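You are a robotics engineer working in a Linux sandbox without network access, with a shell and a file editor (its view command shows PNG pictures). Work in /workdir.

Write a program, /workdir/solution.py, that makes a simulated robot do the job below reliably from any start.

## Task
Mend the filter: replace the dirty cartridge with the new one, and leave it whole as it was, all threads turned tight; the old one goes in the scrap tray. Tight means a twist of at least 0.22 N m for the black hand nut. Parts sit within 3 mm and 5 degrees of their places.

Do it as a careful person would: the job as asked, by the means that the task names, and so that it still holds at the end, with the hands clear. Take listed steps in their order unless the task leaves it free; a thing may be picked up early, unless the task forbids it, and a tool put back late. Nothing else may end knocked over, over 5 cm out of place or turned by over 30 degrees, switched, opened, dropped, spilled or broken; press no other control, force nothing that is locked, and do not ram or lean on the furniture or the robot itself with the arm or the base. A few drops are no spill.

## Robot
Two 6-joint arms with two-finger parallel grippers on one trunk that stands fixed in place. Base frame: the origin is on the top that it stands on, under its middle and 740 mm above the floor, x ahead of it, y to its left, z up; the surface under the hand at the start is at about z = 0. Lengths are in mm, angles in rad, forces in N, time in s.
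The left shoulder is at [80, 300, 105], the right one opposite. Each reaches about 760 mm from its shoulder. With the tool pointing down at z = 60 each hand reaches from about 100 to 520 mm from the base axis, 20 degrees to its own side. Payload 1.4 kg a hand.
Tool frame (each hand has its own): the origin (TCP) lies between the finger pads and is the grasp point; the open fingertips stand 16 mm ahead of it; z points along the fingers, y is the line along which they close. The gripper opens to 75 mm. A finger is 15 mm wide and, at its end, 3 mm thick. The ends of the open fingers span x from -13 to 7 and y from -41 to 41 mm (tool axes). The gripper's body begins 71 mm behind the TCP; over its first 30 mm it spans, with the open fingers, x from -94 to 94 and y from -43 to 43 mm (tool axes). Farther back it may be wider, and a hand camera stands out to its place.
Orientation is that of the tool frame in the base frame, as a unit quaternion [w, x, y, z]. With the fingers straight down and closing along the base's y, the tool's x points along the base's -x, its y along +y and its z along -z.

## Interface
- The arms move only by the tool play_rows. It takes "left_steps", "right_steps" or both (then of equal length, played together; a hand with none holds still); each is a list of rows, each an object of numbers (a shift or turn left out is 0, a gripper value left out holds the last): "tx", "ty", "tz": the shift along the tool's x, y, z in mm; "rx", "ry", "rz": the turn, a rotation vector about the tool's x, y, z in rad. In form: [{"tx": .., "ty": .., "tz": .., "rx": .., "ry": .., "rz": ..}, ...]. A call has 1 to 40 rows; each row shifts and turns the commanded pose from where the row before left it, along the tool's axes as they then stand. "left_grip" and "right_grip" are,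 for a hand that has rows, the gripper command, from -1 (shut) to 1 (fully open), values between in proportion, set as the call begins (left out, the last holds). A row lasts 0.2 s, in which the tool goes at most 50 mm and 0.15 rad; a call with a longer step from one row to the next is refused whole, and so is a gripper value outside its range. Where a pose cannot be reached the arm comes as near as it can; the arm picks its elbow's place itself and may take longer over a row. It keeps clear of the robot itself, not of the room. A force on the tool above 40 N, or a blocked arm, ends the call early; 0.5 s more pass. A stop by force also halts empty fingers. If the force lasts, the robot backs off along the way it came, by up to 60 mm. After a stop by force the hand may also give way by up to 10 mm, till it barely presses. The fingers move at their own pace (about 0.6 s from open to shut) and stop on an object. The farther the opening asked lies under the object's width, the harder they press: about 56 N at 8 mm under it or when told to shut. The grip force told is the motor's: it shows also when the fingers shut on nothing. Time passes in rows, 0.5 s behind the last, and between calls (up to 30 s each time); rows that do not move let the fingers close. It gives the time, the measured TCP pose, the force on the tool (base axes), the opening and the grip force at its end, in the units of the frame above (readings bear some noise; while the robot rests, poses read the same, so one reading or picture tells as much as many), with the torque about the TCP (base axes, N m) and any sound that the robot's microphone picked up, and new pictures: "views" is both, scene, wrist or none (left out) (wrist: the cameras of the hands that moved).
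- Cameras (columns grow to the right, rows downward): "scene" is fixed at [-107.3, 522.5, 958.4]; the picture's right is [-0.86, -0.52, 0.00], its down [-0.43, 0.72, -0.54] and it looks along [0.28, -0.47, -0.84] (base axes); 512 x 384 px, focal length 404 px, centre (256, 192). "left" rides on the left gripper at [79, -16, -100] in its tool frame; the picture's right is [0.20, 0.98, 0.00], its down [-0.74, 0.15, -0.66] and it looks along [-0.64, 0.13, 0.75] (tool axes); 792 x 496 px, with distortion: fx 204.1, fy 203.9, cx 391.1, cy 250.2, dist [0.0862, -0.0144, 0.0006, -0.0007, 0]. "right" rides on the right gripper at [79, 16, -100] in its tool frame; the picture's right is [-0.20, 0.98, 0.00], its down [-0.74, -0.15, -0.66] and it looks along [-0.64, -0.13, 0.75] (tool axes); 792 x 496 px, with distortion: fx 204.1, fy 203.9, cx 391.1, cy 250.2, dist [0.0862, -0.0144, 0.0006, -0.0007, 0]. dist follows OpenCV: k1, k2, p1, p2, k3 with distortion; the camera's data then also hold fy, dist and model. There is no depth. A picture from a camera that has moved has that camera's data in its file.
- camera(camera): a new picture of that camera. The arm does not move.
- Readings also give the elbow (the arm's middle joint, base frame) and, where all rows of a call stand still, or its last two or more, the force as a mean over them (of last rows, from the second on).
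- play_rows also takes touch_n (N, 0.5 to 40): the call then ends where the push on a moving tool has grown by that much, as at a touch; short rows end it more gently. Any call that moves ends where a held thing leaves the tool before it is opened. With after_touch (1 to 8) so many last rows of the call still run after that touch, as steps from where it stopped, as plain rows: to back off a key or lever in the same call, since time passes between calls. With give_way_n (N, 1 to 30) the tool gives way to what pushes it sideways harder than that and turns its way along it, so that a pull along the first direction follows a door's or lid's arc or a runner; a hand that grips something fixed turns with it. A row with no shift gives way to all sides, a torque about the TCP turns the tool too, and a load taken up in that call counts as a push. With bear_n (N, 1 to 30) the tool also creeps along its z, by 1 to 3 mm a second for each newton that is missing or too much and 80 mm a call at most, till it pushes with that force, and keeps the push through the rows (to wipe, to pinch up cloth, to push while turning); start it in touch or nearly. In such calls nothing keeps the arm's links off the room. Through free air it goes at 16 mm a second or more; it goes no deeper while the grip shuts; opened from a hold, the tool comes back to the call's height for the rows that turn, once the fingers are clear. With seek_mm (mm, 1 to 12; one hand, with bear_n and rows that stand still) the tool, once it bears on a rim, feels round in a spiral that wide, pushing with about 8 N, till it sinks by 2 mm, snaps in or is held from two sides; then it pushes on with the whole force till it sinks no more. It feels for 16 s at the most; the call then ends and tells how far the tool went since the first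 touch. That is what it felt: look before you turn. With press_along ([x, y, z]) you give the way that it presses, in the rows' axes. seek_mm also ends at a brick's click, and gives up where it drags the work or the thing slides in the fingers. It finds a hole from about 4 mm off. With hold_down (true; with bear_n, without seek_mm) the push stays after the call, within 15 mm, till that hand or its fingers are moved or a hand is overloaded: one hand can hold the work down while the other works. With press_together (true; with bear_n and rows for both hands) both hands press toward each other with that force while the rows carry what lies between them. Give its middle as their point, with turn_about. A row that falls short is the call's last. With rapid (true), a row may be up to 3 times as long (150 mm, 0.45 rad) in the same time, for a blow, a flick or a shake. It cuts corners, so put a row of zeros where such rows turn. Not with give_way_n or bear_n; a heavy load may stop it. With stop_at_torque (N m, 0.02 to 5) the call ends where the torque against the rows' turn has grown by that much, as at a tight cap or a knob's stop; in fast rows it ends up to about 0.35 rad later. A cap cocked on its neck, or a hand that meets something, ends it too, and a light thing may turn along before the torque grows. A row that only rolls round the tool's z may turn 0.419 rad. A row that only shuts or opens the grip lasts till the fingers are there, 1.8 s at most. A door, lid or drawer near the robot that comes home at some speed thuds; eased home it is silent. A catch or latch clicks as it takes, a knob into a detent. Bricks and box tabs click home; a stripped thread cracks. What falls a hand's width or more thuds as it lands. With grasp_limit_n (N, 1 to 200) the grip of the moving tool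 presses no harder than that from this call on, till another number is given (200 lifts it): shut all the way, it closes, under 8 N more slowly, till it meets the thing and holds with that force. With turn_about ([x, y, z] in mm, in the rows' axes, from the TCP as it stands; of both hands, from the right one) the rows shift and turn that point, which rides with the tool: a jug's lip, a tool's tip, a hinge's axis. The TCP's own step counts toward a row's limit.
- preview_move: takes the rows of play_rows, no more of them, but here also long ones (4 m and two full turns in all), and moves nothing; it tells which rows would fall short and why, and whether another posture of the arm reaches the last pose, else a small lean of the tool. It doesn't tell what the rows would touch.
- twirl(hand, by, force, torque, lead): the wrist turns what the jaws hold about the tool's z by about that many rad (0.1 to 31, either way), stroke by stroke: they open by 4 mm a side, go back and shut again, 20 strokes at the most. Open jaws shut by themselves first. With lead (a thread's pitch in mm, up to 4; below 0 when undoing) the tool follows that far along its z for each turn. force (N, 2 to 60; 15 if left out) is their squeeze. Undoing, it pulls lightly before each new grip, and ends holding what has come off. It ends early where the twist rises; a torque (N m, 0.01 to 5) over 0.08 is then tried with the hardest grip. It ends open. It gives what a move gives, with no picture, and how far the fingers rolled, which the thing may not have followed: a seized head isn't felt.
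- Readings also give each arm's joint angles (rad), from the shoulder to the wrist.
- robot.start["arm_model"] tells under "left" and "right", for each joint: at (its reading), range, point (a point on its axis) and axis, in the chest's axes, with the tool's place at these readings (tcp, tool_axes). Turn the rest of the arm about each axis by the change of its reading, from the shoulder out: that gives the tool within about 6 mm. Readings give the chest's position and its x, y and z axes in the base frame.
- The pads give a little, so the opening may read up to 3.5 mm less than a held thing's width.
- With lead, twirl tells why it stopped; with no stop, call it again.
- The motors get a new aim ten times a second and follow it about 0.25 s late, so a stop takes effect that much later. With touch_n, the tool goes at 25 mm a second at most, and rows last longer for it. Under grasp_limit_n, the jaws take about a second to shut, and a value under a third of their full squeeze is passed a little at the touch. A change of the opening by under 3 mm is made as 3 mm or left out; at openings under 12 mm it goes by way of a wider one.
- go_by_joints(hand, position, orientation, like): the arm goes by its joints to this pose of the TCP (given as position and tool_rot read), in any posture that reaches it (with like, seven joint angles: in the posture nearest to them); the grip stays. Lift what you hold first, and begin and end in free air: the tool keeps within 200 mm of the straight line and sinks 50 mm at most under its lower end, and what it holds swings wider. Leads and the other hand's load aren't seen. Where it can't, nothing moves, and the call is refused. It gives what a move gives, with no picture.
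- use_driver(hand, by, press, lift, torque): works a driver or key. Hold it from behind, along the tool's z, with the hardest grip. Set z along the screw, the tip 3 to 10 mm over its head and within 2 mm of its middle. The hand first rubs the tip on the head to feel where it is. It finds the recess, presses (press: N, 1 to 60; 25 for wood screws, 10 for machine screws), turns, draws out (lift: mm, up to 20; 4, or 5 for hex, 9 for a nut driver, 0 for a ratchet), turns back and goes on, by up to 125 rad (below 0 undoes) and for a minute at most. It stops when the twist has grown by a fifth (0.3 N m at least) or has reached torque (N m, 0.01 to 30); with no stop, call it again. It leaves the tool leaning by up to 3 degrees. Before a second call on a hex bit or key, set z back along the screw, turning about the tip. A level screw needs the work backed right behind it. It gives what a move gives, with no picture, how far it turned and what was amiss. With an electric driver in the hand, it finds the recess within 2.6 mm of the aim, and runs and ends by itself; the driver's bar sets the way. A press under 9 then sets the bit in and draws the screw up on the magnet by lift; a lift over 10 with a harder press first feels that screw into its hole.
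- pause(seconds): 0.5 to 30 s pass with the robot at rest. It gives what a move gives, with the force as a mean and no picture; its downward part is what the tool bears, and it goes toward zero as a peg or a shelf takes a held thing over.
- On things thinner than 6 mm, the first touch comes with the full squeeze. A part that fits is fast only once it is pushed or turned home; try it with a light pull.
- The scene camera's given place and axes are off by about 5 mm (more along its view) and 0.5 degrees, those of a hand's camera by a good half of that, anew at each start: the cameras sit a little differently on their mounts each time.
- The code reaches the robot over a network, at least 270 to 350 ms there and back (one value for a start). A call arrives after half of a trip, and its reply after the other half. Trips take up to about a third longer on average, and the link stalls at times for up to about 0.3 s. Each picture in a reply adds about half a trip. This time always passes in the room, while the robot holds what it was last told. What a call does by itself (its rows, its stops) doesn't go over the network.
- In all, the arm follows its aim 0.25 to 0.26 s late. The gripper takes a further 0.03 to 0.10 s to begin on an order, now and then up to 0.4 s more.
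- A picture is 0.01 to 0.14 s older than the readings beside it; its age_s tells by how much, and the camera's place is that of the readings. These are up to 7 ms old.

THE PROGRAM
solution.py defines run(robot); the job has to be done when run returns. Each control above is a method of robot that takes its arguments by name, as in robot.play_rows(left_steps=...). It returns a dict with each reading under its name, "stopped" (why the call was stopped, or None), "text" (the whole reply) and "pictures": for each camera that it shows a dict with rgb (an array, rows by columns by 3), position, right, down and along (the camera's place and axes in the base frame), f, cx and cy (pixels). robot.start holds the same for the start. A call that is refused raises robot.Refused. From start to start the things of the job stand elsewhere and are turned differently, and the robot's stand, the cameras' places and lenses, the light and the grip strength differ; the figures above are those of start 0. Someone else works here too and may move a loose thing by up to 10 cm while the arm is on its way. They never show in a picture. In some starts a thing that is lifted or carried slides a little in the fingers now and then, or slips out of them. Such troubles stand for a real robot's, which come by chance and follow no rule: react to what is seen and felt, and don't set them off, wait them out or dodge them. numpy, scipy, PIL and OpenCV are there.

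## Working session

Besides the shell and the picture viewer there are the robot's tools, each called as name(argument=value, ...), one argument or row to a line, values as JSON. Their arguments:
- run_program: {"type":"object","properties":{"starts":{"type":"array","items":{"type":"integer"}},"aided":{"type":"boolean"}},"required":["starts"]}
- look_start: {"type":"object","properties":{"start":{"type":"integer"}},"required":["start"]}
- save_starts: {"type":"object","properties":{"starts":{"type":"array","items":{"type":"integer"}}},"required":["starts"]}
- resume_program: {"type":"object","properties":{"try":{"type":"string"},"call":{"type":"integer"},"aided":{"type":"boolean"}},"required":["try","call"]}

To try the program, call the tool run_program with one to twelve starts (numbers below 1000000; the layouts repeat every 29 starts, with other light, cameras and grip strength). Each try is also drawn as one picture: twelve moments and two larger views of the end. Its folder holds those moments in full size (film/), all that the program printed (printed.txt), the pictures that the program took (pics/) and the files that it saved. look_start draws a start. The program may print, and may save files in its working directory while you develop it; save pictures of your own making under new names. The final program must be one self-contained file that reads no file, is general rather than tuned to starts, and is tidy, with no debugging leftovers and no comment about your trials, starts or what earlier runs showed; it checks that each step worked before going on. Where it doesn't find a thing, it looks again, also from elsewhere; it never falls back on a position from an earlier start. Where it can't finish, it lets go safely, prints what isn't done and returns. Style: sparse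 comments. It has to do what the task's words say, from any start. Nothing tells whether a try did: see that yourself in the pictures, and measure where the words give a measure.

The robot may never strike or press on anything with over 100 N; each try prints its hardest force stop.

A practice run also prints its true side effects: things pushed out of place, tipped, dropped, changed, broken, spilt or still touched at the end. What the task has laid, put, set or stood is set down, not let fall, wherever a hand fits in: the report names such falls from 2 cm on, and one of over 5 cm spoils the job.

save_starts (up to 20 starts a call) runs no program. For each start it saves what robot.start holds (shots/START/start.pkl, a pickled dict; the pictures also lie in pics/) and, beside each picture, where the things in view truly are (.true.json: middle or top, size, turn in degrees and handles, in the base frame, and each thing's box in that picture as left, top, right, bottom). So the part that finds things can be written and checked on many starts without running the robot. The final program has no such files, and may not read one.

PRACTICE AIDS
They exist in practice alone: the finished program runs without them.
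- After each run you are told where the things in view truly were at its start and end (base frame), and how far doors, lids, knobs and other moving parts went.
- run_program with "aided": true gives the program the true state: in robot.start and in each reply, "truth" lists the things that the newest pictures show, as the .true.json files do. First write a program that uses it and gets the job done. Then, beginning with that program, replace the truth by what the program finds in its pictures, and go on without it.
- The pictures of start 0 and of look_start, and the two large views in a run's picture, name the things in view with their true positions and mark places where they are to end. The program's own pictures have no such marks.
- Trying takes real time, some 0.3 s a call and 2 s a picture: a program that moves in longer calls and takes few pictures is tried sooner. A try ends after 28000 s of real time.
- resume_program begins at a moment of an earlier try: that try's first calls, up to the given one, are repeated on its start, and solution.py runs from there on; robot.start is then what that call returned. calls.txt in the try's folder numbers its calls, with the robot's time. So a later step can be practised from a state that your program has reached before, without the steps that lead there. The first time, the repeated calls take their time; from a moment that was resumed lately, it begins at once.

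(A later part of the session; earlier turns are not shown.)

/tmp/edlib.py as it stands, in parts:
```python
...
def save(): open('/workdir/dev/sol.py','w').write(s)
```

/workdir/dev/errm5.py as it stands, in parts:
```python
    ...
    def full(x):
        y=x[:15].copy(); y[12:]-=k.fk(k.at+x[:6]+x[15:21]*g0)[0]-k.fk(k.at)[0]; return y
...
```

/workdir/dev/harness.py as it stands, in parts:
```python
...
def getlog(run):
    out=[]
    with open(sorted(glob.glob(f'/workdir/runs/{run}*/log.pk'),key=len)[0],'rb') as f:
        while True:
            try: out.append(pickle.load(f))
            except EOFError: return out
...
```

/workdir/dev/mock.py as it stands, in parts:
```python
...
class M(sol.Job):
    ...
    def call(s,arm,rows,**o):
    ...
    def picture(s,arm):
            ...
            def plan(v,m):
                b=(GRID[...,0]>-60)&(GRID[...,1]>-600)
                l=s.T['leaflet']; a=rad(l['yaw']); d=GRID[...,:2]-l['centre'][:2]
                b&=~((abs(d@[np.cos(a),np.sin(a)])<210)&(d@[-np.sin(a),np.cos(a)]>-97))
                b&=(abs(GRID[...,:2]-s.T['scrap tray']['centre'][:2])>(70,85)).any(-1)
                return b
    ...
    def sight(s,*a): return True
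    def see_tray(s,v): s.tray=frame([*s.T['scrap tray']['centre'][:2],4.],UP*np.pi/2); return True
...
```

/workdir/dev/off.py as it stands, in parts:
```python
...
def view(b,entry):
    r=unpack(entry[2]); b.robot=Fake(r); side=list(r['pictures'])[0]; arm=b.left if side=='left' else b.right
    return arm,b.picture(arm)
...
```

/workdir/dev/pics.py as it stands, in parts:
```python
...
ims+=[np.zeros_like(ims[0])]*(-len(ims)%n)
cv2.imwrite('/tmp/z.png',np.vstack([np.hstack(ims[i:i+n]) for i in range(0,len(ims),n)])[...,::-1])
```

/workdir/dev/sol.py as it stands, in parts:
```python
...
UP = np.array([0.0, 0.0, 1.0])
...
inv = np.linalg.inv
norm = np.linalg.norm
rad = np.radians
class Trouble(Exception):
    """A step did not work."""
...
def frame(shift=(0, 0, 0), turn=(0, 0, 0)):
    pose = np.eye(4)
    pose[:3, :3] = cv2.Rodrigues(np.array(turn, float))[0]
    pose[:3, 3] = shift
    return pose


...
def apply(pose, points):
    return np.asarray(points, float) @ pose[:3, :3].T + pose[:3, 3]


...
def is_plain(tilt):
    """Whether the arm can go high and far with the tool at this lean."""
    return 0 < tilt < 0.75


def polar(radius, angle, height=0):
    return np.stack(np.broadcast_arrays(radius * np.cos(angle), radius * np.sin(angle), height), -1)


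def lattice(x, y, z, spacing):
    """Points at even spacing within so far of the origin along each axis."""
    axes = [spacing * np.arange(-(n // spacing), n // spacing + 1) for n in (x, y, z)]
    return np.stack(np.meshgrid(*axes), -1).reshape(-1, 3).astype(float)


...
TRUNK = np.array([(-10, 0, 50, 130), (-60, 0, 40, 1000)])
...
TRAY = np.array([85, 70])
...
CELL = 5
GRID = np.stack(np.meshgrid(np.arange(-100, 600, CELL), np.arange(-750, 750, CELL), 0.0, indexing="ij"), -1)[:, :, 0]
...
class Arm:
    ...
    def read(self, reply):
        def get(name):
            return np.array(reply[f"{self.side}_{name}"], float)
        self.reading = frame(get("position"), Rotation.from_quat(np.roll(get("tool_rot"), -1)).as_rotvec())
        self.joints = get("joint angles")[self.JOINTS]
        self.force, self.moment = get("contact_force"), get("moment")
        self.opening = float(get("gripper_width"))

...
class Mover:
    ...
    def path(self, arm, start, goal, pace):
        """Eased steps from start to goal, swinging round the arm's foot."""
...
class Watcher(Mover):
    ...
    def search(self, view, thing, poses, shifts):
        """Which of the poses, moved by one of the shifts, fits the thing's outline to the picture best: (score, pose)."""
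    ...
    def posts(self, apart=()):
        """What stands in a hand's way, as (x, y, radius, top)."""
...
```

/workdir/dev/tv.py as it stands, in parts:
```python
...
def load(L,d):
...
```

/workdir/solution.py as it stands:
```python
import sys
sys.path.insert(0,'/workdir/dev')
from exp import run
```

```bash
cd /workdir/dev; python - <<'E'
from harness import *
L=getlog('018_start10')
import numpy as np
np.set_printoptions(suppress=True,precision=2,linewidth=200)
print(L[0][2]['arm_model']['right']['range'])
for k in (623,625,627,629,630,633,654):
    e=L[k]
    r=e[2]
    print(k,e[0],{a:(len(b) if isinstance(b,list) else b) for a,b in e[1].items()}, 'dt',r['time']-L[k-1][2]['time']); print('   ',r['right_joint angles'],r['right_elbow'],r['stopped'], [l for l in r['text'].split('\n') if not l.startswith(('left','right','time','chest'))])
print(L[625][2]['text'])
print([k for k in L[625][2]])
E
sed -n 620,634p ../runs/018_start10/calls.txt | cut -c1-250
```

```text
[[-2.58309, 3.01942], [-1.53589, 2.05949], [0.0, 0.0], [0.03491, 3.05433], [-1.53589, 1.53589], [0.03491, 3.10669], [-2.05949, 2.05949]]
623 play_rows {'right_steps': 38, 'right_grip': 1.0} dt 13.700000000000045
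    [0.286, 0.222, 0.0, 1.504, 1.374, 1.131, -1.995] [135.1, -277.8, 363.1] None []
625 play_rows {'right_steps': 33, 'right_grip': 1.0} dt 5.900000000000091
    [0.288, 0.23, 0.0, 1.419, 1.377, 1.131, -1.997] [137.1, -277.1, 362.0] None []
627 play_rows {'right_steps': 25} dt 8.0
    [0.119, -0.871, 0.0, 2.389, 0.908, 1.555, -0.127] [-120.9, -321.9, 275.2] None []
629 play_rows {'right_steps': 17, 'touch_n': 10} dt 5.099999999999909
    [0.119, -0.871, 0.0, 2.391, 0.908, 1.557, -0.127] [-121.0, -320.9, 274.8] None []
630 play_rows {'right_steps': 11} dt 1.099999999999909
    [0.119, -0.871, 0.0, 2.391, 0.908, 1.557, -0.127] [-121.0, -320.9, 274.8] None []
633 play_rows {'right_steps': 11} dt 5.099999999999909
    [0.119, -0.871, 0.0, 2.391, 0.906, 1.557, -0.127] [-121.0, -320.9, 274.8] None []
654 play_rows {'right_steps': 24} dt 1.099999999999909
    [0.297, 0.222, 0.0, 1.415, 1.377, 1.129, -1.993] [135.1, -276.9, 362.8] None []
time: 1458.4
left_position: [244.6, 416.0, 219.3]
left_tool_rot: [0.229, -0.293, 0.927, 0.044]
left_contact_force: [-0.1, -0.2, 0.0]
left_moment: [-0.02, -0.01, 0.0]
left_gripper_width: 75.0
left_grip_force: 0.0
left_joint angles: [-0.602, -0.393, 0.0, 1.777, 1.288, 1.524, 0.023]
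left_elbow: [-6.9, 253.9, 349.0]
right_position: [410.2, -160.3, 165.2]
right_tool_rot: [-0.202, 0.891, -0.394, -0.1]
right_contact_force: [-4.8, -0.5, -6.8]
right_moment: [0.29, -0.89, -0.02]
right_gripper_width: 75.0
right_grip_force: 0.1
right_joint angles: [0.288, 0.23, 0.0, 1.419, 1.377, 1.131, -1.997]
right_elbow: [137.1, -277.1, 362.0]
right hand out of reach, approached as far as the arm can: row 1 (row 1: joint 4 at its end (1 is at the shoulder); short by 7.0 mm and 0.0 rad)
right joints allow a turn about the tool's z of: [0.175, 0.0]
chest position: [0.1, 0.1, 105.0]
chest axes: [[1.0, 0.0, 0.0], [0.0, 1.0, 0.0], [0.0, 0.0, 1.0]]
['stopped', 'text', 'time', 'left_position', 'left_tool_rot', 'left_contact_force', 'left_moment', 'left_gripper_width', 'left_grip_force', 'left_joint angles', 'left_elbow', 'right_position', 'right_tool_rot', 'right_contact_force', 'right_moment', 'right_gripper_width', 'right_grip_force', 'right_joint angles', 'right_elbow', 'right hand out of reach, approached as far as the arm can', "right joints allow a turn about the tool's z of", 'chest position', 'chest axes', 'truth', 'pictures']
620 1435.5 s play_rows
621 1436.8 s play_rows
622 1437.8 s play_rows
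623 1451.5 s play_rows
624 1452.5 s play_rows
625 1458.4 s play_rows
626 1459.4 s play_rows
627 1467.4 s play_rows
628 1468.4 s play_rows
629 1473.5 s play_rows
630 1474.6 s play_rows
631 1475.6 s play_rows
632 1476.7 s play_rows
633 1481.8 s play_rows
634 1482.9 s play_rows
```

```bash
cd /workdir/dev; python - <<'E'
from harness import *
import numpy as np, glob, os, collections
np.set_printoptions(suppress=True,precision=3,linewidth=200)
for d in sorted(glob.glob('/workdir/runs/01[4-8]*')):
    run=os.path.basename(d)
    try: L=getlog(run)
    except Exception as e: print(run,e); continue
    keys=collections.Counter(k for e in L for k in e[2] if k not in L[0][2])
    hits=[(i,k,e[2][k],e[2][k.split()[0]+'_joint angles']) for i,e in enumerate(L) for k in e[2] if 'out of reach' in k]
    print(run,len(L),{k[:30]:v for k,v in keys.items()})
    for h in hits[:5]: print('    ',h[0],h[1][:5],str(h[2])[:150],h[3])
    J={s:np.array([e[2][s+'_joint angles'] for e in L]) for s in ('left','right')}
    print('    max j4',[J[s][:,4].max() for s in J],'j6',[(J[s][:,6].min(),J[s][:,6].max()) for s in J])
E
```

```text
014_start4 list index out of range
015_start1 404 {'left joints allow a turn about': 44, 'right joints allow a turn abou': 359, 'left_mean force': 203, 'right_mean force': 203, 'stopped in row 9 (right hand)': 1, 'stopped in row 3 (right hand)': 4, 'stopped in row 7 (right hand)': 1, 'stopped in row 7 (left hand)': 1, 'stopped in row 2 (left hand)': 1, 'stopped in row 6 (right hand)': 2, 'stopped in row 14 (right hand)': 1, 'stopped in row 8 (right hand)': 1, 'stopped in row 4 (right hand)': 1, 'stopped in row 20 (right hand)': 1}
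    max j4 [np.float64(1.501), np.float64(1.496)] j6 [(np.float64(-0.784), np.float64(0.728)), (np.float64(-1.203), np.float64(1.026))]
015_start10 258 {'left joints allow a turn about': 47, 'right joints allow a turn abou': 210, 'left_mean force': 131, 'right_mean force': 131, 'stopped in row 8 (right hand)': 2, 'stopped in row 2 (right hand)': 1, 'stopped in row 3 (right hand)': 1, 'stopped in row 7 (left hand)': 1, 'stopped in row 2 (left hand)': 1}
    max j4 [np.float64(1.433), np.float64(1.408)] j6 [(np.float64(-0.885), np.float64(1.019)), (np.float64(-0.846), np.float64(1.194))]
015_start4 231 {'left joints allow a turn about': 208, 'right joints allow a turn abou': 22, 'left_mean force': 120, 'right_mean force': 120, 'stopped in row 9 (left hand)': 1, 'stopped in row 2 (left hand)': 1, 'stopped in row 7 (left hand)': 1, 'stopped in row 3 (left hand)': 1}
    max j4 [np.float64(1.422), np.float64(1.431)] j6 [(np.float64(-1.031), np.float64(1.051)), (np.float64(-0.941), np.float64(1.005))]
015_start6 242 {'left joints allow a turn about': 47, 'right joints allow a turn abou': 194, 'left_mean force': 120, 'right_mean force': 120, 'stopped in row 9 (right hand)': 2, 'stopped in row 2 (right hand)': 1, 'stopped in row 3 (right hand)': 2, 'stopped in row 8 (left hand)': 1, 'stopped in row 2 (left hand)': 1, 'stopped in row 4 (right hand)': 1}
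    max j4 [np.float64(1.424), np.float64(1.475)] j6 [(np.float64(-0.892), np.float64(1.042)), (np.float64(-1.054), np.float64(1.058))]
016_start13 383 {'left joints allow a turn about': 337, 'right joints allow a turn abou': 45, 'left_mean force': 203, 'right_mean force': 203, 'stopped in row 10 (left hand)': 1, 'stopped in row 2 (left hand)': 2, 'stopped in row 7 (left hand)': 1, 'stopped in row 3 (left hand)': 2, 'stopped in row 9 (left hand)': 1, 'stopped in row 14 (right hand)': 1, 'stopped in row 3 (right hand)': 1, 'stopped in row 5 (left hand)': 1, 'stopped in row 6 (left hand)': 2, 'stopped in row 4 (left hand)': 1, 'stopped in row 20 (left hand)': 1}
    max j4 [np.float64(1.449), np.float64(1.466)] j6 [(np.float64(-0.979), np.float64(1.134)), (np.float64(-0.941), np.float64(0.96))]
016_start15 625 {'left joints allow a turn about': 582, 'right joints allow a turn abou': 42, 'left_mean force': 248, 'right_mean force': 248, 'stopped in row 10 (left hand)': 4, 'stopped in row 2 (left hand)': 1, 'stopped in row 8 (left hand)': 1, 'stopped in row 3 (left hand)': 7, 'stopped in row 14 (right hand)': 1, 'stopped in row 3 (right hand)': 1, 'stopped in row 9 (left hand)': 2, 'stopped in row 7 (left hand)': 1, 'stopped in row 6 (left hand)': 1}
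    max j4 [np.float64(1.45), np.float64(1.468)] j6 [(np.float64(-1.15), np.float64(1.374)), (np.float64(-0.958), np.float64(1.012))]
016_start19 423 {'left joints allow a turn about': 376, 'right joints allow a turn abou': 46, 'left_mean force': 218, 'right_mean force': 218, 'stopped in row 9 (left hand)': 2, 'stopped in row 2 (left hand)': 2, 'stopped in row 8 (left hand)': 2, 'stopped in row 3 (left hand)': 5, 'stopped in row 15 (right hand)': 1, 'stopped in row 3 (right hand)': 1, 'stopped in row 7 (left hand)': 1, 'stopped in row 6 (left hand)': 1, 'stopped in row 5 (left hand)': 1}
    max j4 [np.float64(1.477), np.float64(1.436)] j6 [(np.float64(-1.11), np.float64(1.094)), (np.float64(-0.93), np.float64(0.979))]
016_start24 277 {'left joints allow a turn about': 46, 'right joints allow a turn abou': 230, 'left_mean force': 151, 'right_mean force': 151, 'stopped in row 8 (right hand)': 1, 'stopped in row 3 (right hand)': 3, 'stopped in row 9 (right hand)': 2, 'stopped in row 2 (right hand)': 1, 'stopped in row 9 (left hand)': 1, 'stopped in row 3 (left hand)': 1, 'stopped in row 13 (right hand)': 1}
    max j4 [np.float64(1.438), np.float64(1.429)] j6 [(np.float64(-0.983), np.float64(1.004)), (np.float64(-0.993), np.float64(1.108))]
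016_start6 225 {'left joints allow a turn about': 75, 'right joints allow a turn abou': 149, 'left_mean force': 119, 'right_mean force': 119, 'stopped in row 9 (right hand)': 2, 'stopped in row 2 (right hand)': 1, 'stopped in row 3 (right hand)': 1, 'heard': 1, 'stopped in row 20 (left hand)': 1}
    max j4 [np.float64(1.414), np.float64(1.435)] j6 [(np.float64(-0.881), np.float64(1.037)), (np.float64(-1.059), np.float64(1.059))]
016_start8 267 {'left joints allow a turn about': 218, 'right joints allow a turn abou': 48, 'left_mean force': 141, 'right_mean force': 141, 'stopped in row 11 (left hand)': 1, 'stopped in row 3 (left hand)': 2, 'stopped in row 7 (left hand)': 1, 'stopped in row 8 (left hand)': 1, 'stopped in row 2 (left hand)': 1, 'stopped in row 9 (left hand)': 1, 'stopped in row 6 (right hand)': 1}
    max j4 [np.float64(1.436), np.float64(1.471)] j6 [(np.float64(-1.141), np.float64(0.998)), (np.float64(-0.983), np.float64(0.883))]
017_start10 list index out of range
017_start4 list index out of range
018_start10 874 {'left joints allow a turn about': 86, 'right joints allow a turn abou': 787, 'left_mean force': 448, 'right_mean force': 448, 'heard': 10, 'stopped in row 8 (right hand)': 4, 'stopped in row 3 (right hand)': 4, 'stopped in row 9 (right hand)': 4, 'stopped in row 2 (right hand)': 4, 'right hand out of reach, appro': 54, 'stops so far': 174, 'stopped in row 10 (right hand)': 1, 'left hand out of reach, approa': 7, 'the left forearm leant on some': 2, 'hardest press of base, trunk o': 102}
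     625 right row 1 (row 1: joint 4 at its end (1 is at the shoulder); short by 7.0 mm and 0.0 rad) [0.288, 0.23, 0.0, 1.419, 1.377, 1.131, -1.997]
     627 right row 22 (row 22: the arm would meet the robot's body; short by 4.0 mm and 0.052 rad) [0.119, -0.871, 0.0, 2.389, 0.908, 1.555, -0.127]
     629 right row 1 (row 1: the arm would meet the robot's body; short by 3.0 mm and 0.017 rad) [0.119, -0.871, 0.0, 2.391, 0.908, 1.557, -0.127]
     630 right row 1 (row 1: the arm would meet the robot's body; short by 4.0 mm and 0.017 rad) [0.119, -0.871, 0.0, 2.391, 0.908, 1.557, -0.127]
     631 right row 1 (row 1: the arm would meet the robot's body; short by 5.0 mm and 0.105 rad) [0.119, -0.871, 0.0, 2.391, 0.908, 1.557, -0.127]
    max j4 [np.float64(1.487), np.float64(1.485)] j6 [(np.float64(-0.881), np.float64(1.81)), (np.float64(-1.997), np.float64(1.194))]
018_start4 598 {'left joints allow a turn about': 453, 'right joints allow a turn abou': 144, 'left_mean force': 328, 'right_mean force': 328, 'heard': 7, 'stopped in row 9 (right hand)': 1, 'stopped in row 2 (right hand)': 1, 'stopped in row 9 (left hand)': 2, 'stopped in row 2 (left hand)': 2, 'stopped in row 8 (left hand)': 2, 'stopped in row 3 (left hand)': 2, 'stops so far': 141, 'stopped in row 12 (left hand)': 1}
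    max j4 [np.float64(1.536), np.float64(1.511)] j6 [(np.float64(-1.95), np.float64(1.262)), (np.float64(-1.415), np.float64(1.384))]
```

```bash
cd /workdir/dev; cat > /tmp/bare.py <<'E'
import sys; sys.path.insert(0,'/workdir/dev')
import pickle, glob, numpy as np, cv2
import wrap, sol
from harness import *
ims=[]
for f in sorted(glob.glob('/workdir/runs/01[56]*/ck_0.pkl')):
    try: s,n,t=pickle.load(open(f,'rb'))
    except Exception as e: print(f,e); continue
    im=np.dstack([s.bare*200]*3).astype(np.uint8)
    l=t.get('leaflet'); 
    if l:
        c=np.array(l['centre'][:2]); a=np.radians(l['yaw']); sz=l['size']
        print(f.split('/')[-2],l['centre'],l['size'],l['yaw'])
        R=np.array([[np.cos(a),-np.sin(a)],[np.sin(a),np.cos(a)]])
        P=c+(np.array([(1,1),(1,-1),(-1,-1),(-1,1)])*np.array(sz[:2])/2)@R.T
        cv2.polylines(im,[((P-(-100,-750))/5)[:,::-1].astype(np.int32)],True,(0,0,255),1)
    im=np.ascontiguousarray(im[::-1,::-1]); cv2.putText(im,f.split('/')[-2],(2,12),0,.4,(0,255,0),1)
    ims.append(cv2.resize(im,None,fx=1.5,fy=1.5,interpolation=0))
while len(ims)%3: ims.append(ims[0]*0)
cv2.imwrite('/tmp/z.png',np.vstack([np.hstack(ims[i:i+3]) for i in range(0,len(ims),3)]))
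E
python /tmp/bare.py
```

```text
/workdir/runs/015_start1/ck_0.pkl Grip.__new__() missing 2 required positional arguments: 'standing' and 'fallen'
/workdir/runs/015_start10/ck_0.pkl Grip.__new__() missing 2 required positional arguments: 'standing' and 'fallen'
/workdir/runs/015_start4/ck_0.pkl Grip.__new__() missing 2 required positional arguments: 'standing' and 'fallen'
/workdir/runs/015_start6/ck_0.pkl Grip.__new__() missing 2 required positional arguments: 'standing' and 'fallen'
/workdir/runs/016_start13/ck_0.pkl Grip.__new__() missing 1 required positional argument: 'fallen'
/workdir/runs/016_start15/ck_0.pkl Grip.__new__() missing 1 required positional argument: 'fallen'
/workdir/runs/016_start19/ck_0.pkl Grip.__new__() missing 1 required positional argument: 'fallen'
/workdir/runs/016_start24/ck_0.pkl Grip.__new__() missing 1 required positional argument: 'fallen'
/workdir/runs/016_start6/ck_0.pkl Grip.__new__() missing 1 required positional argument: 'fallen'
/workdir/runs/016_start8/ck_0.pkl Grip.__new__() missing 1 required positional argument: 'fallen'Traceback (most recent call last):
  File "/tmp/bare.py", line 20, in <module>
    cv2.imwrite('/tmp/z.png',np.vstack([np.hstack(ims[i:i+3]) for i in range(0,len(ims),3)]))
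                             ~~~~~~~~~^^^^^^^^^^^^^^^^^^^^^^^^^^^^^^^^^^^^^^^^^^^^^^^^^^^^^^
    return _nx.concatenate(arrs, 0, dtype=dtype, casting=casting)
           ~~~~~~~~~~~~~~~^^^^^^^^^^^^^^^^^^^^^^^^^^^^^^^^^^^^^^^
ValueError: need at least one array to concatenate
```

View /tmp/z.png

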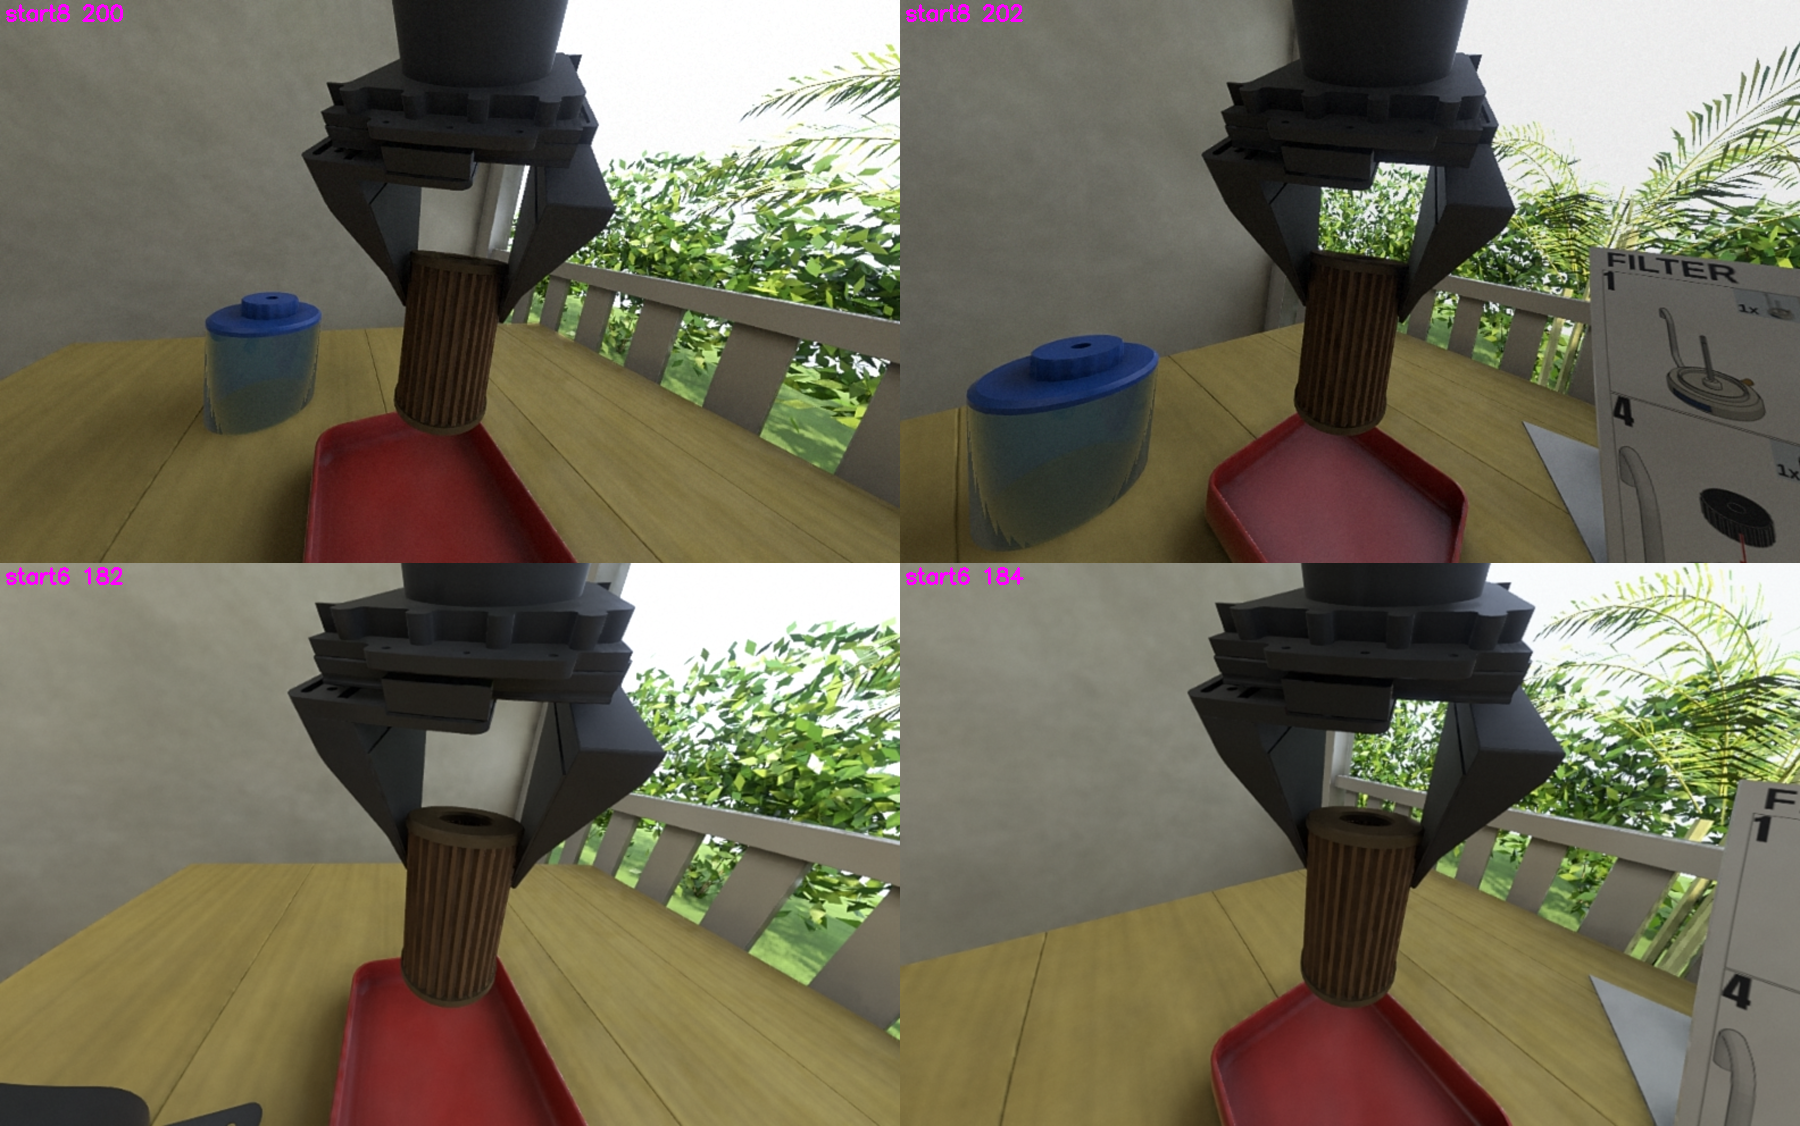

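```bash
cd /workdir/dev; sed -i 's/^ims=\[\]/ims=[]\nsol.Grip.__new__.__defaults__=(None,)*3/' /tmp/bare.py; python /tmp/bare.py
```

```text
015_start1 [542.0, -201.0, 133.0] [420.0, 193.0, 265.0] -80.0
015_start10 [469.0, -30.0, 133.0] [420.0, 193.0, 265.0] -86.0
015_start4 [489.0, 56.0, 133.0] [420.0, 193.0, 265.0] -107.0
015_start6 [513.0, 40.0, 133.0] [420.0, 193.0, 265.0] -75.0
016_start13 [446.0, -38.0, 133.0] [420.0, 193.0, 265.0] -84.0
016_start15 [516.0, -27.0, 133.0] [420.0, 193.0, 265.0] -101.0
016_start19 [488.0, -24.0, 133.0] [420.0, 193.0, 265.0] -73.0
016_start24 [503.0, -38.0, 133.0] [420.0, 193.0, 265.0] -82.0
016_start6 [513.0, 40.0, 133.0] [420.0, 193.0, 265.0] -75.0
016_start8 [497.0, 22.0, 133.0] [420.0, 193.0, 265.0] -76.0
```

View /tmp/z.png

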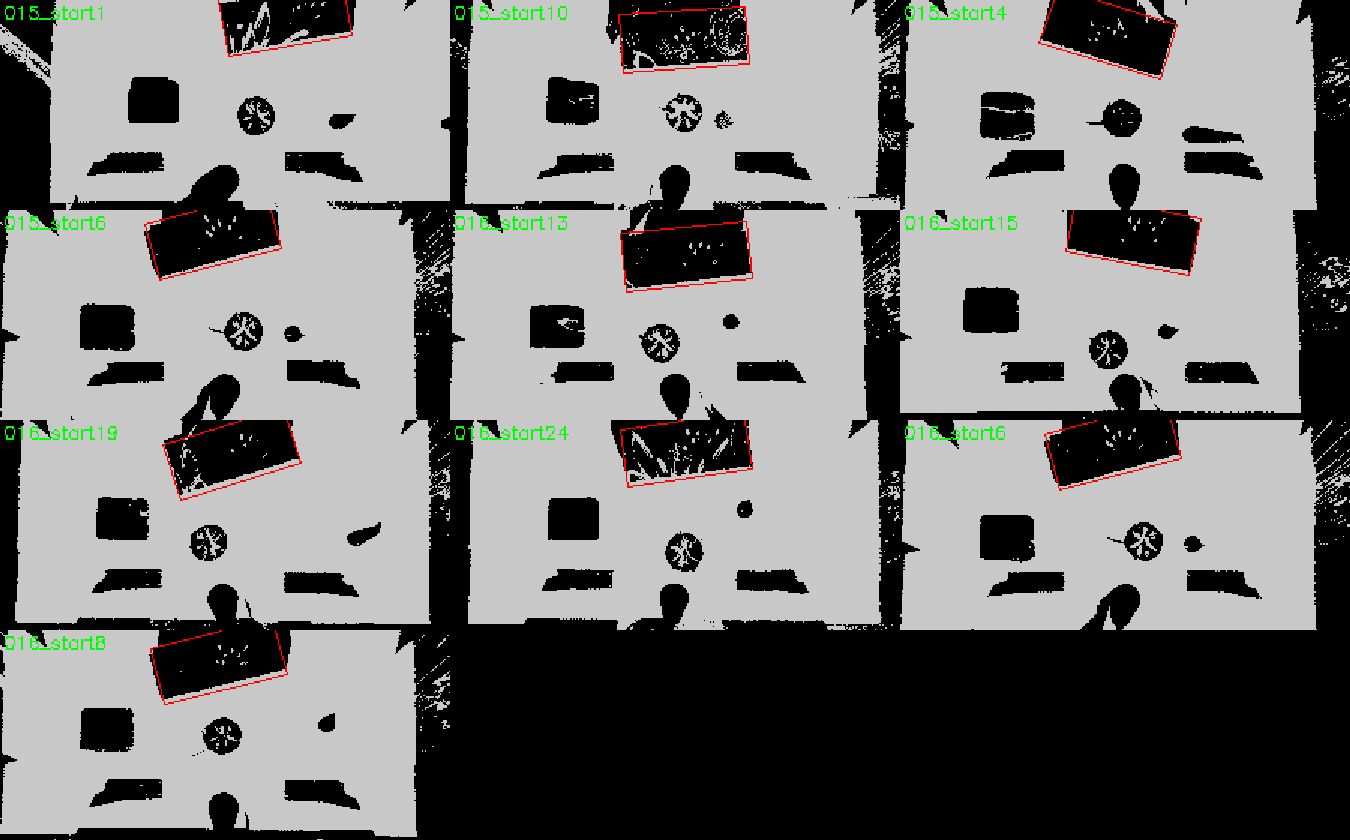

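```bash
cd /workdir/dev; cp sol.py sol_018.py; cat /tmp/edlib.py; cat mock.py; python - <<'E'
import json,glob,numpy as np
P={}
for d in sorted(glob.glob('/workdir/shots/*')):
    for f in glob.glob(d+'/**/*scene*.true.json',recursive=True):
        T=json.load(open(f)); T=T if isinstance(T,list) else T.get('things',T)
        for t in T: P.setdefault(t['name'],[]).append(t['centre'])
for k,v in P.items(): v=np.array(v); print(k,len(v),v.min(0),v.max(0))
E
```

```text
s=open('/workdir/dev/sol.py').read()
def R(a,b,n=1):
    global s
    assert s.count(a)==n,(s.count(a),a)
    s=s.replace(a,b)
def between(a,b,new):
    global s
    assert s.count(a)==1,(s.count(a),a)
    i=s.index(a); j=s.index(b,i); s=s[:i]+new+s[j:]
def save(): open('/workdir/dev/sol.py','w').write(s)
import sys,json,pickle,glob,time,io,contextlib
import sol
from sol import *
np.set_printoptions(precision=2,suppress=True,linewidth=170)
class R:
    Refused=KeyError
class M(sol.Job):
    def mark(s): pass
    def debug(s,*a): pass
    def setup(s,T):
        s.base.stand(np.array([900,0,0.])); s.T=T; s.rows=0; s.calls=0; s.pics=0; s.minroom=9; s.mingap=(99,); s.turned=0
    def call(s,arm,rows,**o):
        s.calls+=1; s.rows+=len(rows); P=arm.ordered
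        for r in rows:
            v=np.array([r.get(k,0) for k in ("tx","ty","tz","rx","ry","rz")],float)
            assert norm(v[:3])<=50 and norm(v[3:])<=.15,v
            P=P@frame(v[:3],v[3:]); arm.joints,room=arm.solve(P,arm.joints); s.minroom=min(s.minroom,arm.room(P))
            g=clearance(P,s.posts([t for t in s.things if t.pose is not None and norm((apply(t.pose@t.body,UP*t.grip.level if t.grip else UP)-P[:3,3])[:2])<30 or t.pitch]))
            t=arm.held
            if t and (P@t.in_hand)[2,2]<.98 and P[2,3]>t.radius+35:
                s.low=min(getattr(s,'low',99),apply(P@t.in_hand@t.body,polar(t.radius,rad(np.arange(0,360,20))[:,None],(0,t.height)).reshape(-1,3))[:,2].min())
            s.low=min(getattr(s,'low',99),(apply(P,HAND[:,:3])[:,2]-HAND[:,3])[HAND[:,3]>12].min())
            s.mingap=min(s.mingap,(round(g),s.steps[0][2] if s.steps else 'end',tuple(P[:3,3].round())))
        arm.reading=P
        g=o.get(arm.side+'_grip')
        if g is not None: arm.opening=s.steps[0][0].grip.width if g==-1 else (g+1)*OPEN/2
        if arm.held: arm.held.pose=arm.pose@arm.held.in_hand
        arm.moment=np.array([0,0,.5 if arm.opening<40 else 0])
        return dict(stopped=None)
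    def picture(s,arm):
        s.pics+=1
        class V:
            wood=None
            def plan(v,m):
                b=(GRID[...,0]>-60)&(GRID[...,1]>-600)
                l=s.T['leaflet']; a=rad(l['yaw']); d=GRID[...,:2]-l['centre'][:2]
                b&=~((abs(d@[np.cos(a),np.sin(a)])<210)&(d@[-np.sin(a),np.cos(a)]>-97))
                b&=(abs(GRID[...,:2]-s.T['scrap tray']['centre'][:2])>(70,85)).any(-1)
                return b
        return V()
    def adjust(s,*a): return True
    def lock_on(s,*a):
        s.base.stand(np.array([*s.T['black hand nut']['centre'][:2],0.])); s.spout[int(s.T['water filter base']['yaw']+146)%360]=1; return True
    def scan(s,*a): return 1,frame([*s.T['black hand nut']['centre'][:2],0.])
    def check_hold(s,*a): s.pics+=1; return True
    def pick_out(s,arm,view,thing,*a):
        thing.stand(np.array([*s.T['cartridge']['centre'][:2],0.])); return True
    def sight(s,*a): return True
    def see_tray(s,v): s.tray=frame([*s.T['scrap tray']['centre'][:2],4.],UP*np.pi/2); return True
    def level_on_rod(s,arm,t,g): s.pics+=1; return g
    def comes_away(s,arm): return s.nut.seat>152
    def start_thread(s,arm,h):
        try: return sol.Job.start_thread(s,arm,h)
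        except Trouble as e:
            if 'catch' not in str(e): raise
        s.mount(s.nut,151.5)
def build(k):
    st=pickle.load(open(f'/workdir/shots/{k}/start.pkl','rb'))
    T={t['name']:t for t in json.load(open(glob.glob(f'/workdir/shots/{k}/pics/*scene*.true.json')[0]))['things']}
    if 'scrap tray' not in T: return None
    r=R(); r.start=st; m=M(r); m.setup(T); return m
for k in map(int,sys.argv[1:] if __name__=='__main__' else []):
    st=pickle.load(open(f'/workdir/shots/{k}/start.pkl','rb'))
    T={t['name']:t for t in json.load(open(glob.glob(f'/workdir/shots/{k}/pics/*scene*.true.json')[0]))['things']}
    if 'scrap tray' not in T: continue
    r=R(); r.start=st; m=M(r); m.setup(T); t0=time.time()
    f=io.StringIO()
    with contextlib.redirect_stdout(f):
        try: m.mend(); m.withdraw()
        except Trouble as e: print('GAVE UP',e)
    print('##',k,'calls',m.calls,'rows',m.rows,'pics',m.pics,'room %.2f'%m.minroom,'gap',m.mingap[0],m.mingap[1],np.array(m.mingap[2]),'%.0fs'%(time.time()-t0))
    for l in f.getvalue().split('\n'):
        if l.startswith(('take','Set','GAVE','spot')): print('   ',l)Traceback (most recent call last):
  File "<stdin>", line 6, in <module>
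KeyError: 'centre'
```

```bash
cd /workdir/dev; python - <<'E'
import json,glob,numpy as np
P={}
for d in sorted(glob.glob('/workdir/shots/*')):
    for f in glob.glob(d+'/pics/*scene*.true.json'):
        for t in json.load(open(f))['things']:
            if 'centre' in t: P.setdefault(t['name'],[]).append(t['centre'])
for k,v in P.items(): v=np.array(v); print(k,len(v),v.min(0),v.max(0))
E
cat > /tmp/e1.py <<'E'
from edlib import *
R('''            stopped = bool(self.call(arm, rows, **options)["stopped"])
''','''            reply = self.call(arm, rows, **options)
            stopped = bool(reply["stopped"]) or "out of reach" in reply["text"]
''')
R('''    def search(self, view, thing, poses, shifts):
        """Which of the poses, moved by one of the shifts, fits the thing's outline to the picture best: (score, pose)."""
        blurred = {shade: cv2.GaussianBlur(image, (0, 0), 1.2) for shade, image in view.shades.items()}
        best = (0.0, np.eye(4))
        for pose in poses:
            votes = []
''','''    def search(self, view, thing, poses, shifts, posts=np.zeros((0, 4))):
        """Which of the poses, moved by one of the shifts, fits the thing's outline to the picture best: (score, pose)."""
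        blurred = {shade: cv2.GaussianBlur(image, (0, 0), 1.2) for shade, image in view.shades.items()}
        best = (0.0, np.eye(4))
        for pose in poses:
            votes = []
            free = (norm((pose[:3, 3] + shifts)[:, None, :2] - posts[:, :2], axis=-1) > posts[:, 2] + thing.radius - 15).all(1)
''')
R('''scores = np.hstack(votes).sum(1) / (sum(v.shape[1] for v in votes) + 8)''','''scores = free * np.hstack(votes).sum(1) / (sum(v.shape[1] for v in votes) + 8)''')
R('''        rough = self.search(view, thing, [frame(tile, UP * yaw) for tile in tiles for yaw in yaws], lattice(18, 18, 0, 3))[1]
        return self.search(view, thing, [rough @ frame(turn=UP * nudge) for nudge in nudges], lattice(8, 8, 0, 1))
''','''        posts = TRUNK if thing is self.base else self.posts([thing])
        poses = [frame(tile, UP * yaw) for tile in tiles for yaw in yaws]
        rough = self.search(view, thing, poses, lattice(18, 18, 0, 3), posts)[1]
        return self.search(view, thing, [rough @ frame(turn=UP * nudge) for nudge in nudges], lattice(8, 8, 0, 1), posts)
''')
R('''        if self.tray is not None:
            rim = [(*TRAY * way / np.abs(way).max(), 0) for way in polar(1, rad(np.arange(0, 360, 15)))[:, :2]]
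            posts += [(x, y, 8, 30) for x, y, _ in apply(self.tray, rim)]
        return np.array(posts, float)
''','''        bare = cv2.morphologyEx(self.bare.astype(np.uint8), cv2.MORPH_OPEN, np.ones((7, 7)))
        if self.tray is not None:
            rim = [(*TRAY * way / np.abs(way).max(), 0) for way in polar(1, rad(np.arange(0, 360, 15)))[:, :2]]
            posts += [(x, y, 8, 30) for x, y, _ in apply(self.tray, rim)]
            bare |= (np.abs(apply(inv(self.tray), GRID)[..., :2]) < TRAY + 20).all(-1)
        # whatever covers much of the table farther off, such as the leaflet, is taken to rise steeply from its edge
        covered = (cv2.morphologyEx(bare, cv2.MORPH_CLOSE, np.ones((21, 21))) == 0) & (GRID[..., 0] > 330)
        cells = np.dstack([GRID[..., :2], np.full(bare.shape, 16), 30 + 2 * CELL * covered.cumsum(0)])
        return np.r_[posts, cells[::5, ::5][covered[::5, ::5]]]
''')
R('''            if not self.sight(arm, self.base if thing in self.base.riders else thing):
                raise Trouble("it is not seen where it stood")
''','''                thing.tumbled = False
            if lift == top and not is_plain(tilt):
                continue
            if not self.sight(arm, self.base if thing in self.base.riders else thing) and lift:
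                raise Trouble("it is not seen where it stood")
''')
R('''            yield arm, self.picture(arm), arm.foot + polar(radius + 20, bearing)
''','''            view = self.picture(arm)
            self.bare |= view.plan(view.wood)
            yield arm, view, arm.foot + polar(radius + 20, bearing)
''')
R('''thing.arm, arm.held, thing.pose, thing.taken, thing.tumbled = arm, thing, pose, thing.in_hand, False''','''thing.arm, arm.held, thing.pose, thing.taken = arm, thing, pose, thing.in_hand''')
save()
E
cd /tmp && python e1.py; cd /workdir/dev; sed -i 's/return dict(stopped=None)/return dict(stopped=None,text="")/' mock.py; (python mock.py $(seq 0 14) > /tmp/m1.txt 2>&1 &) ; python mock.py $(seq 15 28) > /tmp/m2.txt 2>&1; sleep 20; cat /tmp/m1.txt /tmp/m2.txt | grep "##\|Set\|GAVE\|Error"
```

```text
water filter base 40 [150. -83.  76.] [276. 119.  76.]
cartridge 40 [ 138. -434.   45.] [ 323. -128.   45.]
clear filter housing 40 [ 129. -105.   87.] [255.  81.  87.]
black hand nut 40 [ 129. -105.  153.] [255.  81. 153.]
dirty cartridge 20 [ 152. -105.   75.] [255.  72.  75.]
scrap tray 40 [205. 230.  15.] [255. 430.  15.]
leaflet 40 [ 394. -201.  133.] [575.  97. 133.]
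## 0 calls 306 rows 3324 pics 71 room 0.07 gap -42 take off the nut [388. 297. 131.] 23s
## 1 calls 303 rows 3251 pics 71 room 0.02 gap -40 take off the nut [ 386. -298.  139.] 23s
## 2 calls 305 rows 3294 pics 71 room 0.04 gap -41 take off the nut [387. 298. 137.] 22s
## 3 calls 304 rows 3279 pics 71 room 0.03 gap -41 take off the nut [386. 297. 140.] 23s
## 4 calls 307 rows 3337 pics 71 room 0.03 gap -41 take off the nut [ 388. -297.  139.] 23s
## 5 calls 305 rows 3294 pics 71 room 0.03 gap -41 take off the nut [387. 298. 140.] 22s
## 6 calls 304 rows 3273 pics 71 room 0.04 gap -41 take off the nut [ 388. -297.  139.] 23s
## 7 calls 305 rows 3254 pics 71 room 0.04 gap -42 take off the nut [388. 298. 135.] 23s
## 8 calls 305 rows 3305 pics 71 room 0.04 gap -41 take off the nut [388. 298. 140.] 23s
## 9 calls 305 rows 3283 pics 71 room 0.04 gap -45 take off the nut [389. 297. 125.] 24s
## 10 calls 305 rows 3278 pics 71 room 0.07 gap -41 take off the nut [388. 297. 131.] 23s
   ## 15 calls 306 rows 3357 pics 71 room 0.03 gap -42 take off the nut [388. 297. 129.] 23s
## 16 calls 307 rows 3341 pics 71 room 0.03 gap -42 take off the nut [388. 297. 129.] 22s
## 17 calls 303 rows 3264 pics 71 room 0.03 gap -40 take off the nut [ 386. -297.  140.] 22s
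## 18 calls 306 rows 3309 pics 71 room 0.05 gap -41 take off the nut [388. 297. 137.] 23s
## 19 calls 308 rows 3389 pics 71 room 0.03 gap -41 take off the nut [387. 297. 140.] 23s
## 20 calls 308 rows 3427 pics 71 room 0.04 gap -41 take off the nut [ 387. -297.  139.] 23s
## 21 calls 307 rows 3393 pics 71 room 0.02 gap -41 take off the nut [ 388. -298.  139.] 23s
## 22 calls 306 rows 3353 pics 71 room 0.02 gap -42 take off the nut [388. 297. 142.] 23s
## 23 calls 307 rows 3359 pics 71 room 0.03 gap -41 take off the nut [386. 298. 140.] 23s
## 24 calls 306 rows 3325 pics 71 room 0.04 gap -42 take off the nut [ 389. -297.  139.] 23s
## 25 calls 306 rows 3329 pics 71 room 0.05 gap -42 take off the nut [388. 297. 132.] 22s
## 26 calls 303 rows 3267 pics 71 room 0.02 gap -41 take off the nut [ 387. -297.  139.] 22s
## 27 calls 305 rows 3293 pics 71 room 0.04 gap -41 take off the nut [ 388. -297.  139.] 23s
## 28 calls 303 rows 3268 pics 71 room 0.04 gap -42 take off the nut [ 389. -297.  139.] 22s
```

```bash
cd /workdir/dev; pkill -f mock.py; python - <<'E'
s=open('mock.py').read()
s=s.replace("s.mingap=(99,); s.turned=0","s.mingap=(99,); s.turned=0; s.bare|=s.picture(None).plan(None); s.see_tray(None)")
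open('mock.py','w').write(s)
E
(python mock.py $(seq 0 14) > /tmp/m1.txt 2>&1 &) ; python mock.py $(seq 15 28) > /tmp/m2.txt 2>&1; sleep 30; cat /tmp/m1.txt /tmp/m2.txt | grep "##\|Set\|GAVE\|Error"
```

```text
## 0 calls 306 rows 3324 pics 72 room 0.07 gap 25 take off the nut [ 235. -119.  188.] 24s
## 1 calls 303 rows 3251 pics 72 room 0.02 gap 25 take off the nut [ 243. -141.  188.] 23s
## 2 calls 305 rows 3294 pics 72 room 0.04 gap 22 take off the nut [133.   6. 210.] 23s
## 3 calls 304 rows 3279 pics 72 room 0.03 gap 25 take off the nut [ 249. -141.  188.] 24s
## 4 calls 307 rows 3337 pics 72 room 0.03 gap 24 take off the nut [161. 563.  13.] 24s
## 5 calls 305 rows 3294 pics 72 room 0.03 gap 19 take off the nut [ 388. -298.  139.] 24s
## 6 calls 304 rows 3273 pics 72 room 0.04 gap 25 take off the nut [230. -92. 188.] 24s
## 7 calls 305 rows 3254 pics 72 room 0.04 gap 25 take off the nut [ 280. -111.  188.] 24s
## 8 calls 305 rows 3305 pics 72 room 0.04 gap 25 take off the nut [257.  53. 188.] 25s
## 9 calls 305 rows 3283 pics 72 room 0.04 gap 25 take off the nut [265.  57. 188.] 23s
## 10 calls 305 rows 3278 pics 72 room 0.07 gap 28 end [228. -69. 200.] 23s
## 11 calls 305 rows 3285 pics 72 room 0.04 gap 11 take off the nut [ 388. -298.  139.] 23s
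## 12 calls 305 rows 3292 pics 72 room 0.04 gap 25 take off the nut [248. -92. 188.] 24s
## 13 calls 306 rows 3359 pics 72 room 0.05 gap 15 take off the nut [132.  38. 210.] 24s
## 14 calls 304 rows 3264 pics 72 room 0.03 gap 17 take off the nut [ 387. -298.  139.] 23s
## 15 calls 306 rows 3357 pics 72 room 0.03 gap 12 take off the nut [111.  29. 210.] 24s
## 16 calls 307 rows 3341 pics 72 room 0.03 gap 24 take off the nut [273.  93. 188.] 24s
## 17 calls 303 rows 3264 pics 72 room 0.03 gap 31 end [207. -55. 200.] 23s
## 18 calls 306 rows 3309 pics 72 room 0.05 gap 25 take off the nut [227.  51. 188.] 25s
## 19 calls 308 rows 3389 pics 72 room 0.03 gap 24 take off the nut [220.  73. 188.] 24s
## 20 calls 308 rows 3427 pics 72 room 0.04 gap 22 take off the nut [131.  71. 210.] 24s
## 21 calls 307 rows 3393 pics 72 room 0.02 gap 24 take off the nut [209.  53. 188.] 24s
## 22 calls 306 rows 3353 pics 72 room 0.02 gap 24 take off the nut [195.  89. 188.] 23s
## 23 calls 307 rows 3359 pics 72 room 0.03 gap 25 take off the nut [246. -79. 188.] 23s
## 24 calls 306 rows 3325 pics 72 room 0.04 gap 17 take off the nut [134. -24. 210.] 23s
## 25 calls 306 rows 3329 pics 72 room 0.05 gap 24 take off the nut [161. 562.  13.] 23s
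## 26 calls 303 rows 3267 pics 72 room 0.02 gap 28 take off the nut [193. -50. 200.] 23s
## 27 calls 305 rows 3293 pics 72 room 0.04 gap 24 take off the nut [234.  69. 188.] 23s
## 28 calls 303 rows 3268 pics 72 room 0.04 gap 32 end [227. -69. 200.] 23s
```

```bash
cd /workdir; printf "import sys\nsys.path.insert(0,'/workdir/dev')\nfrom wrap import run\n" > solution.py; cp dev/sol.py dev/sol_019.py
```

```text
(no output)
```

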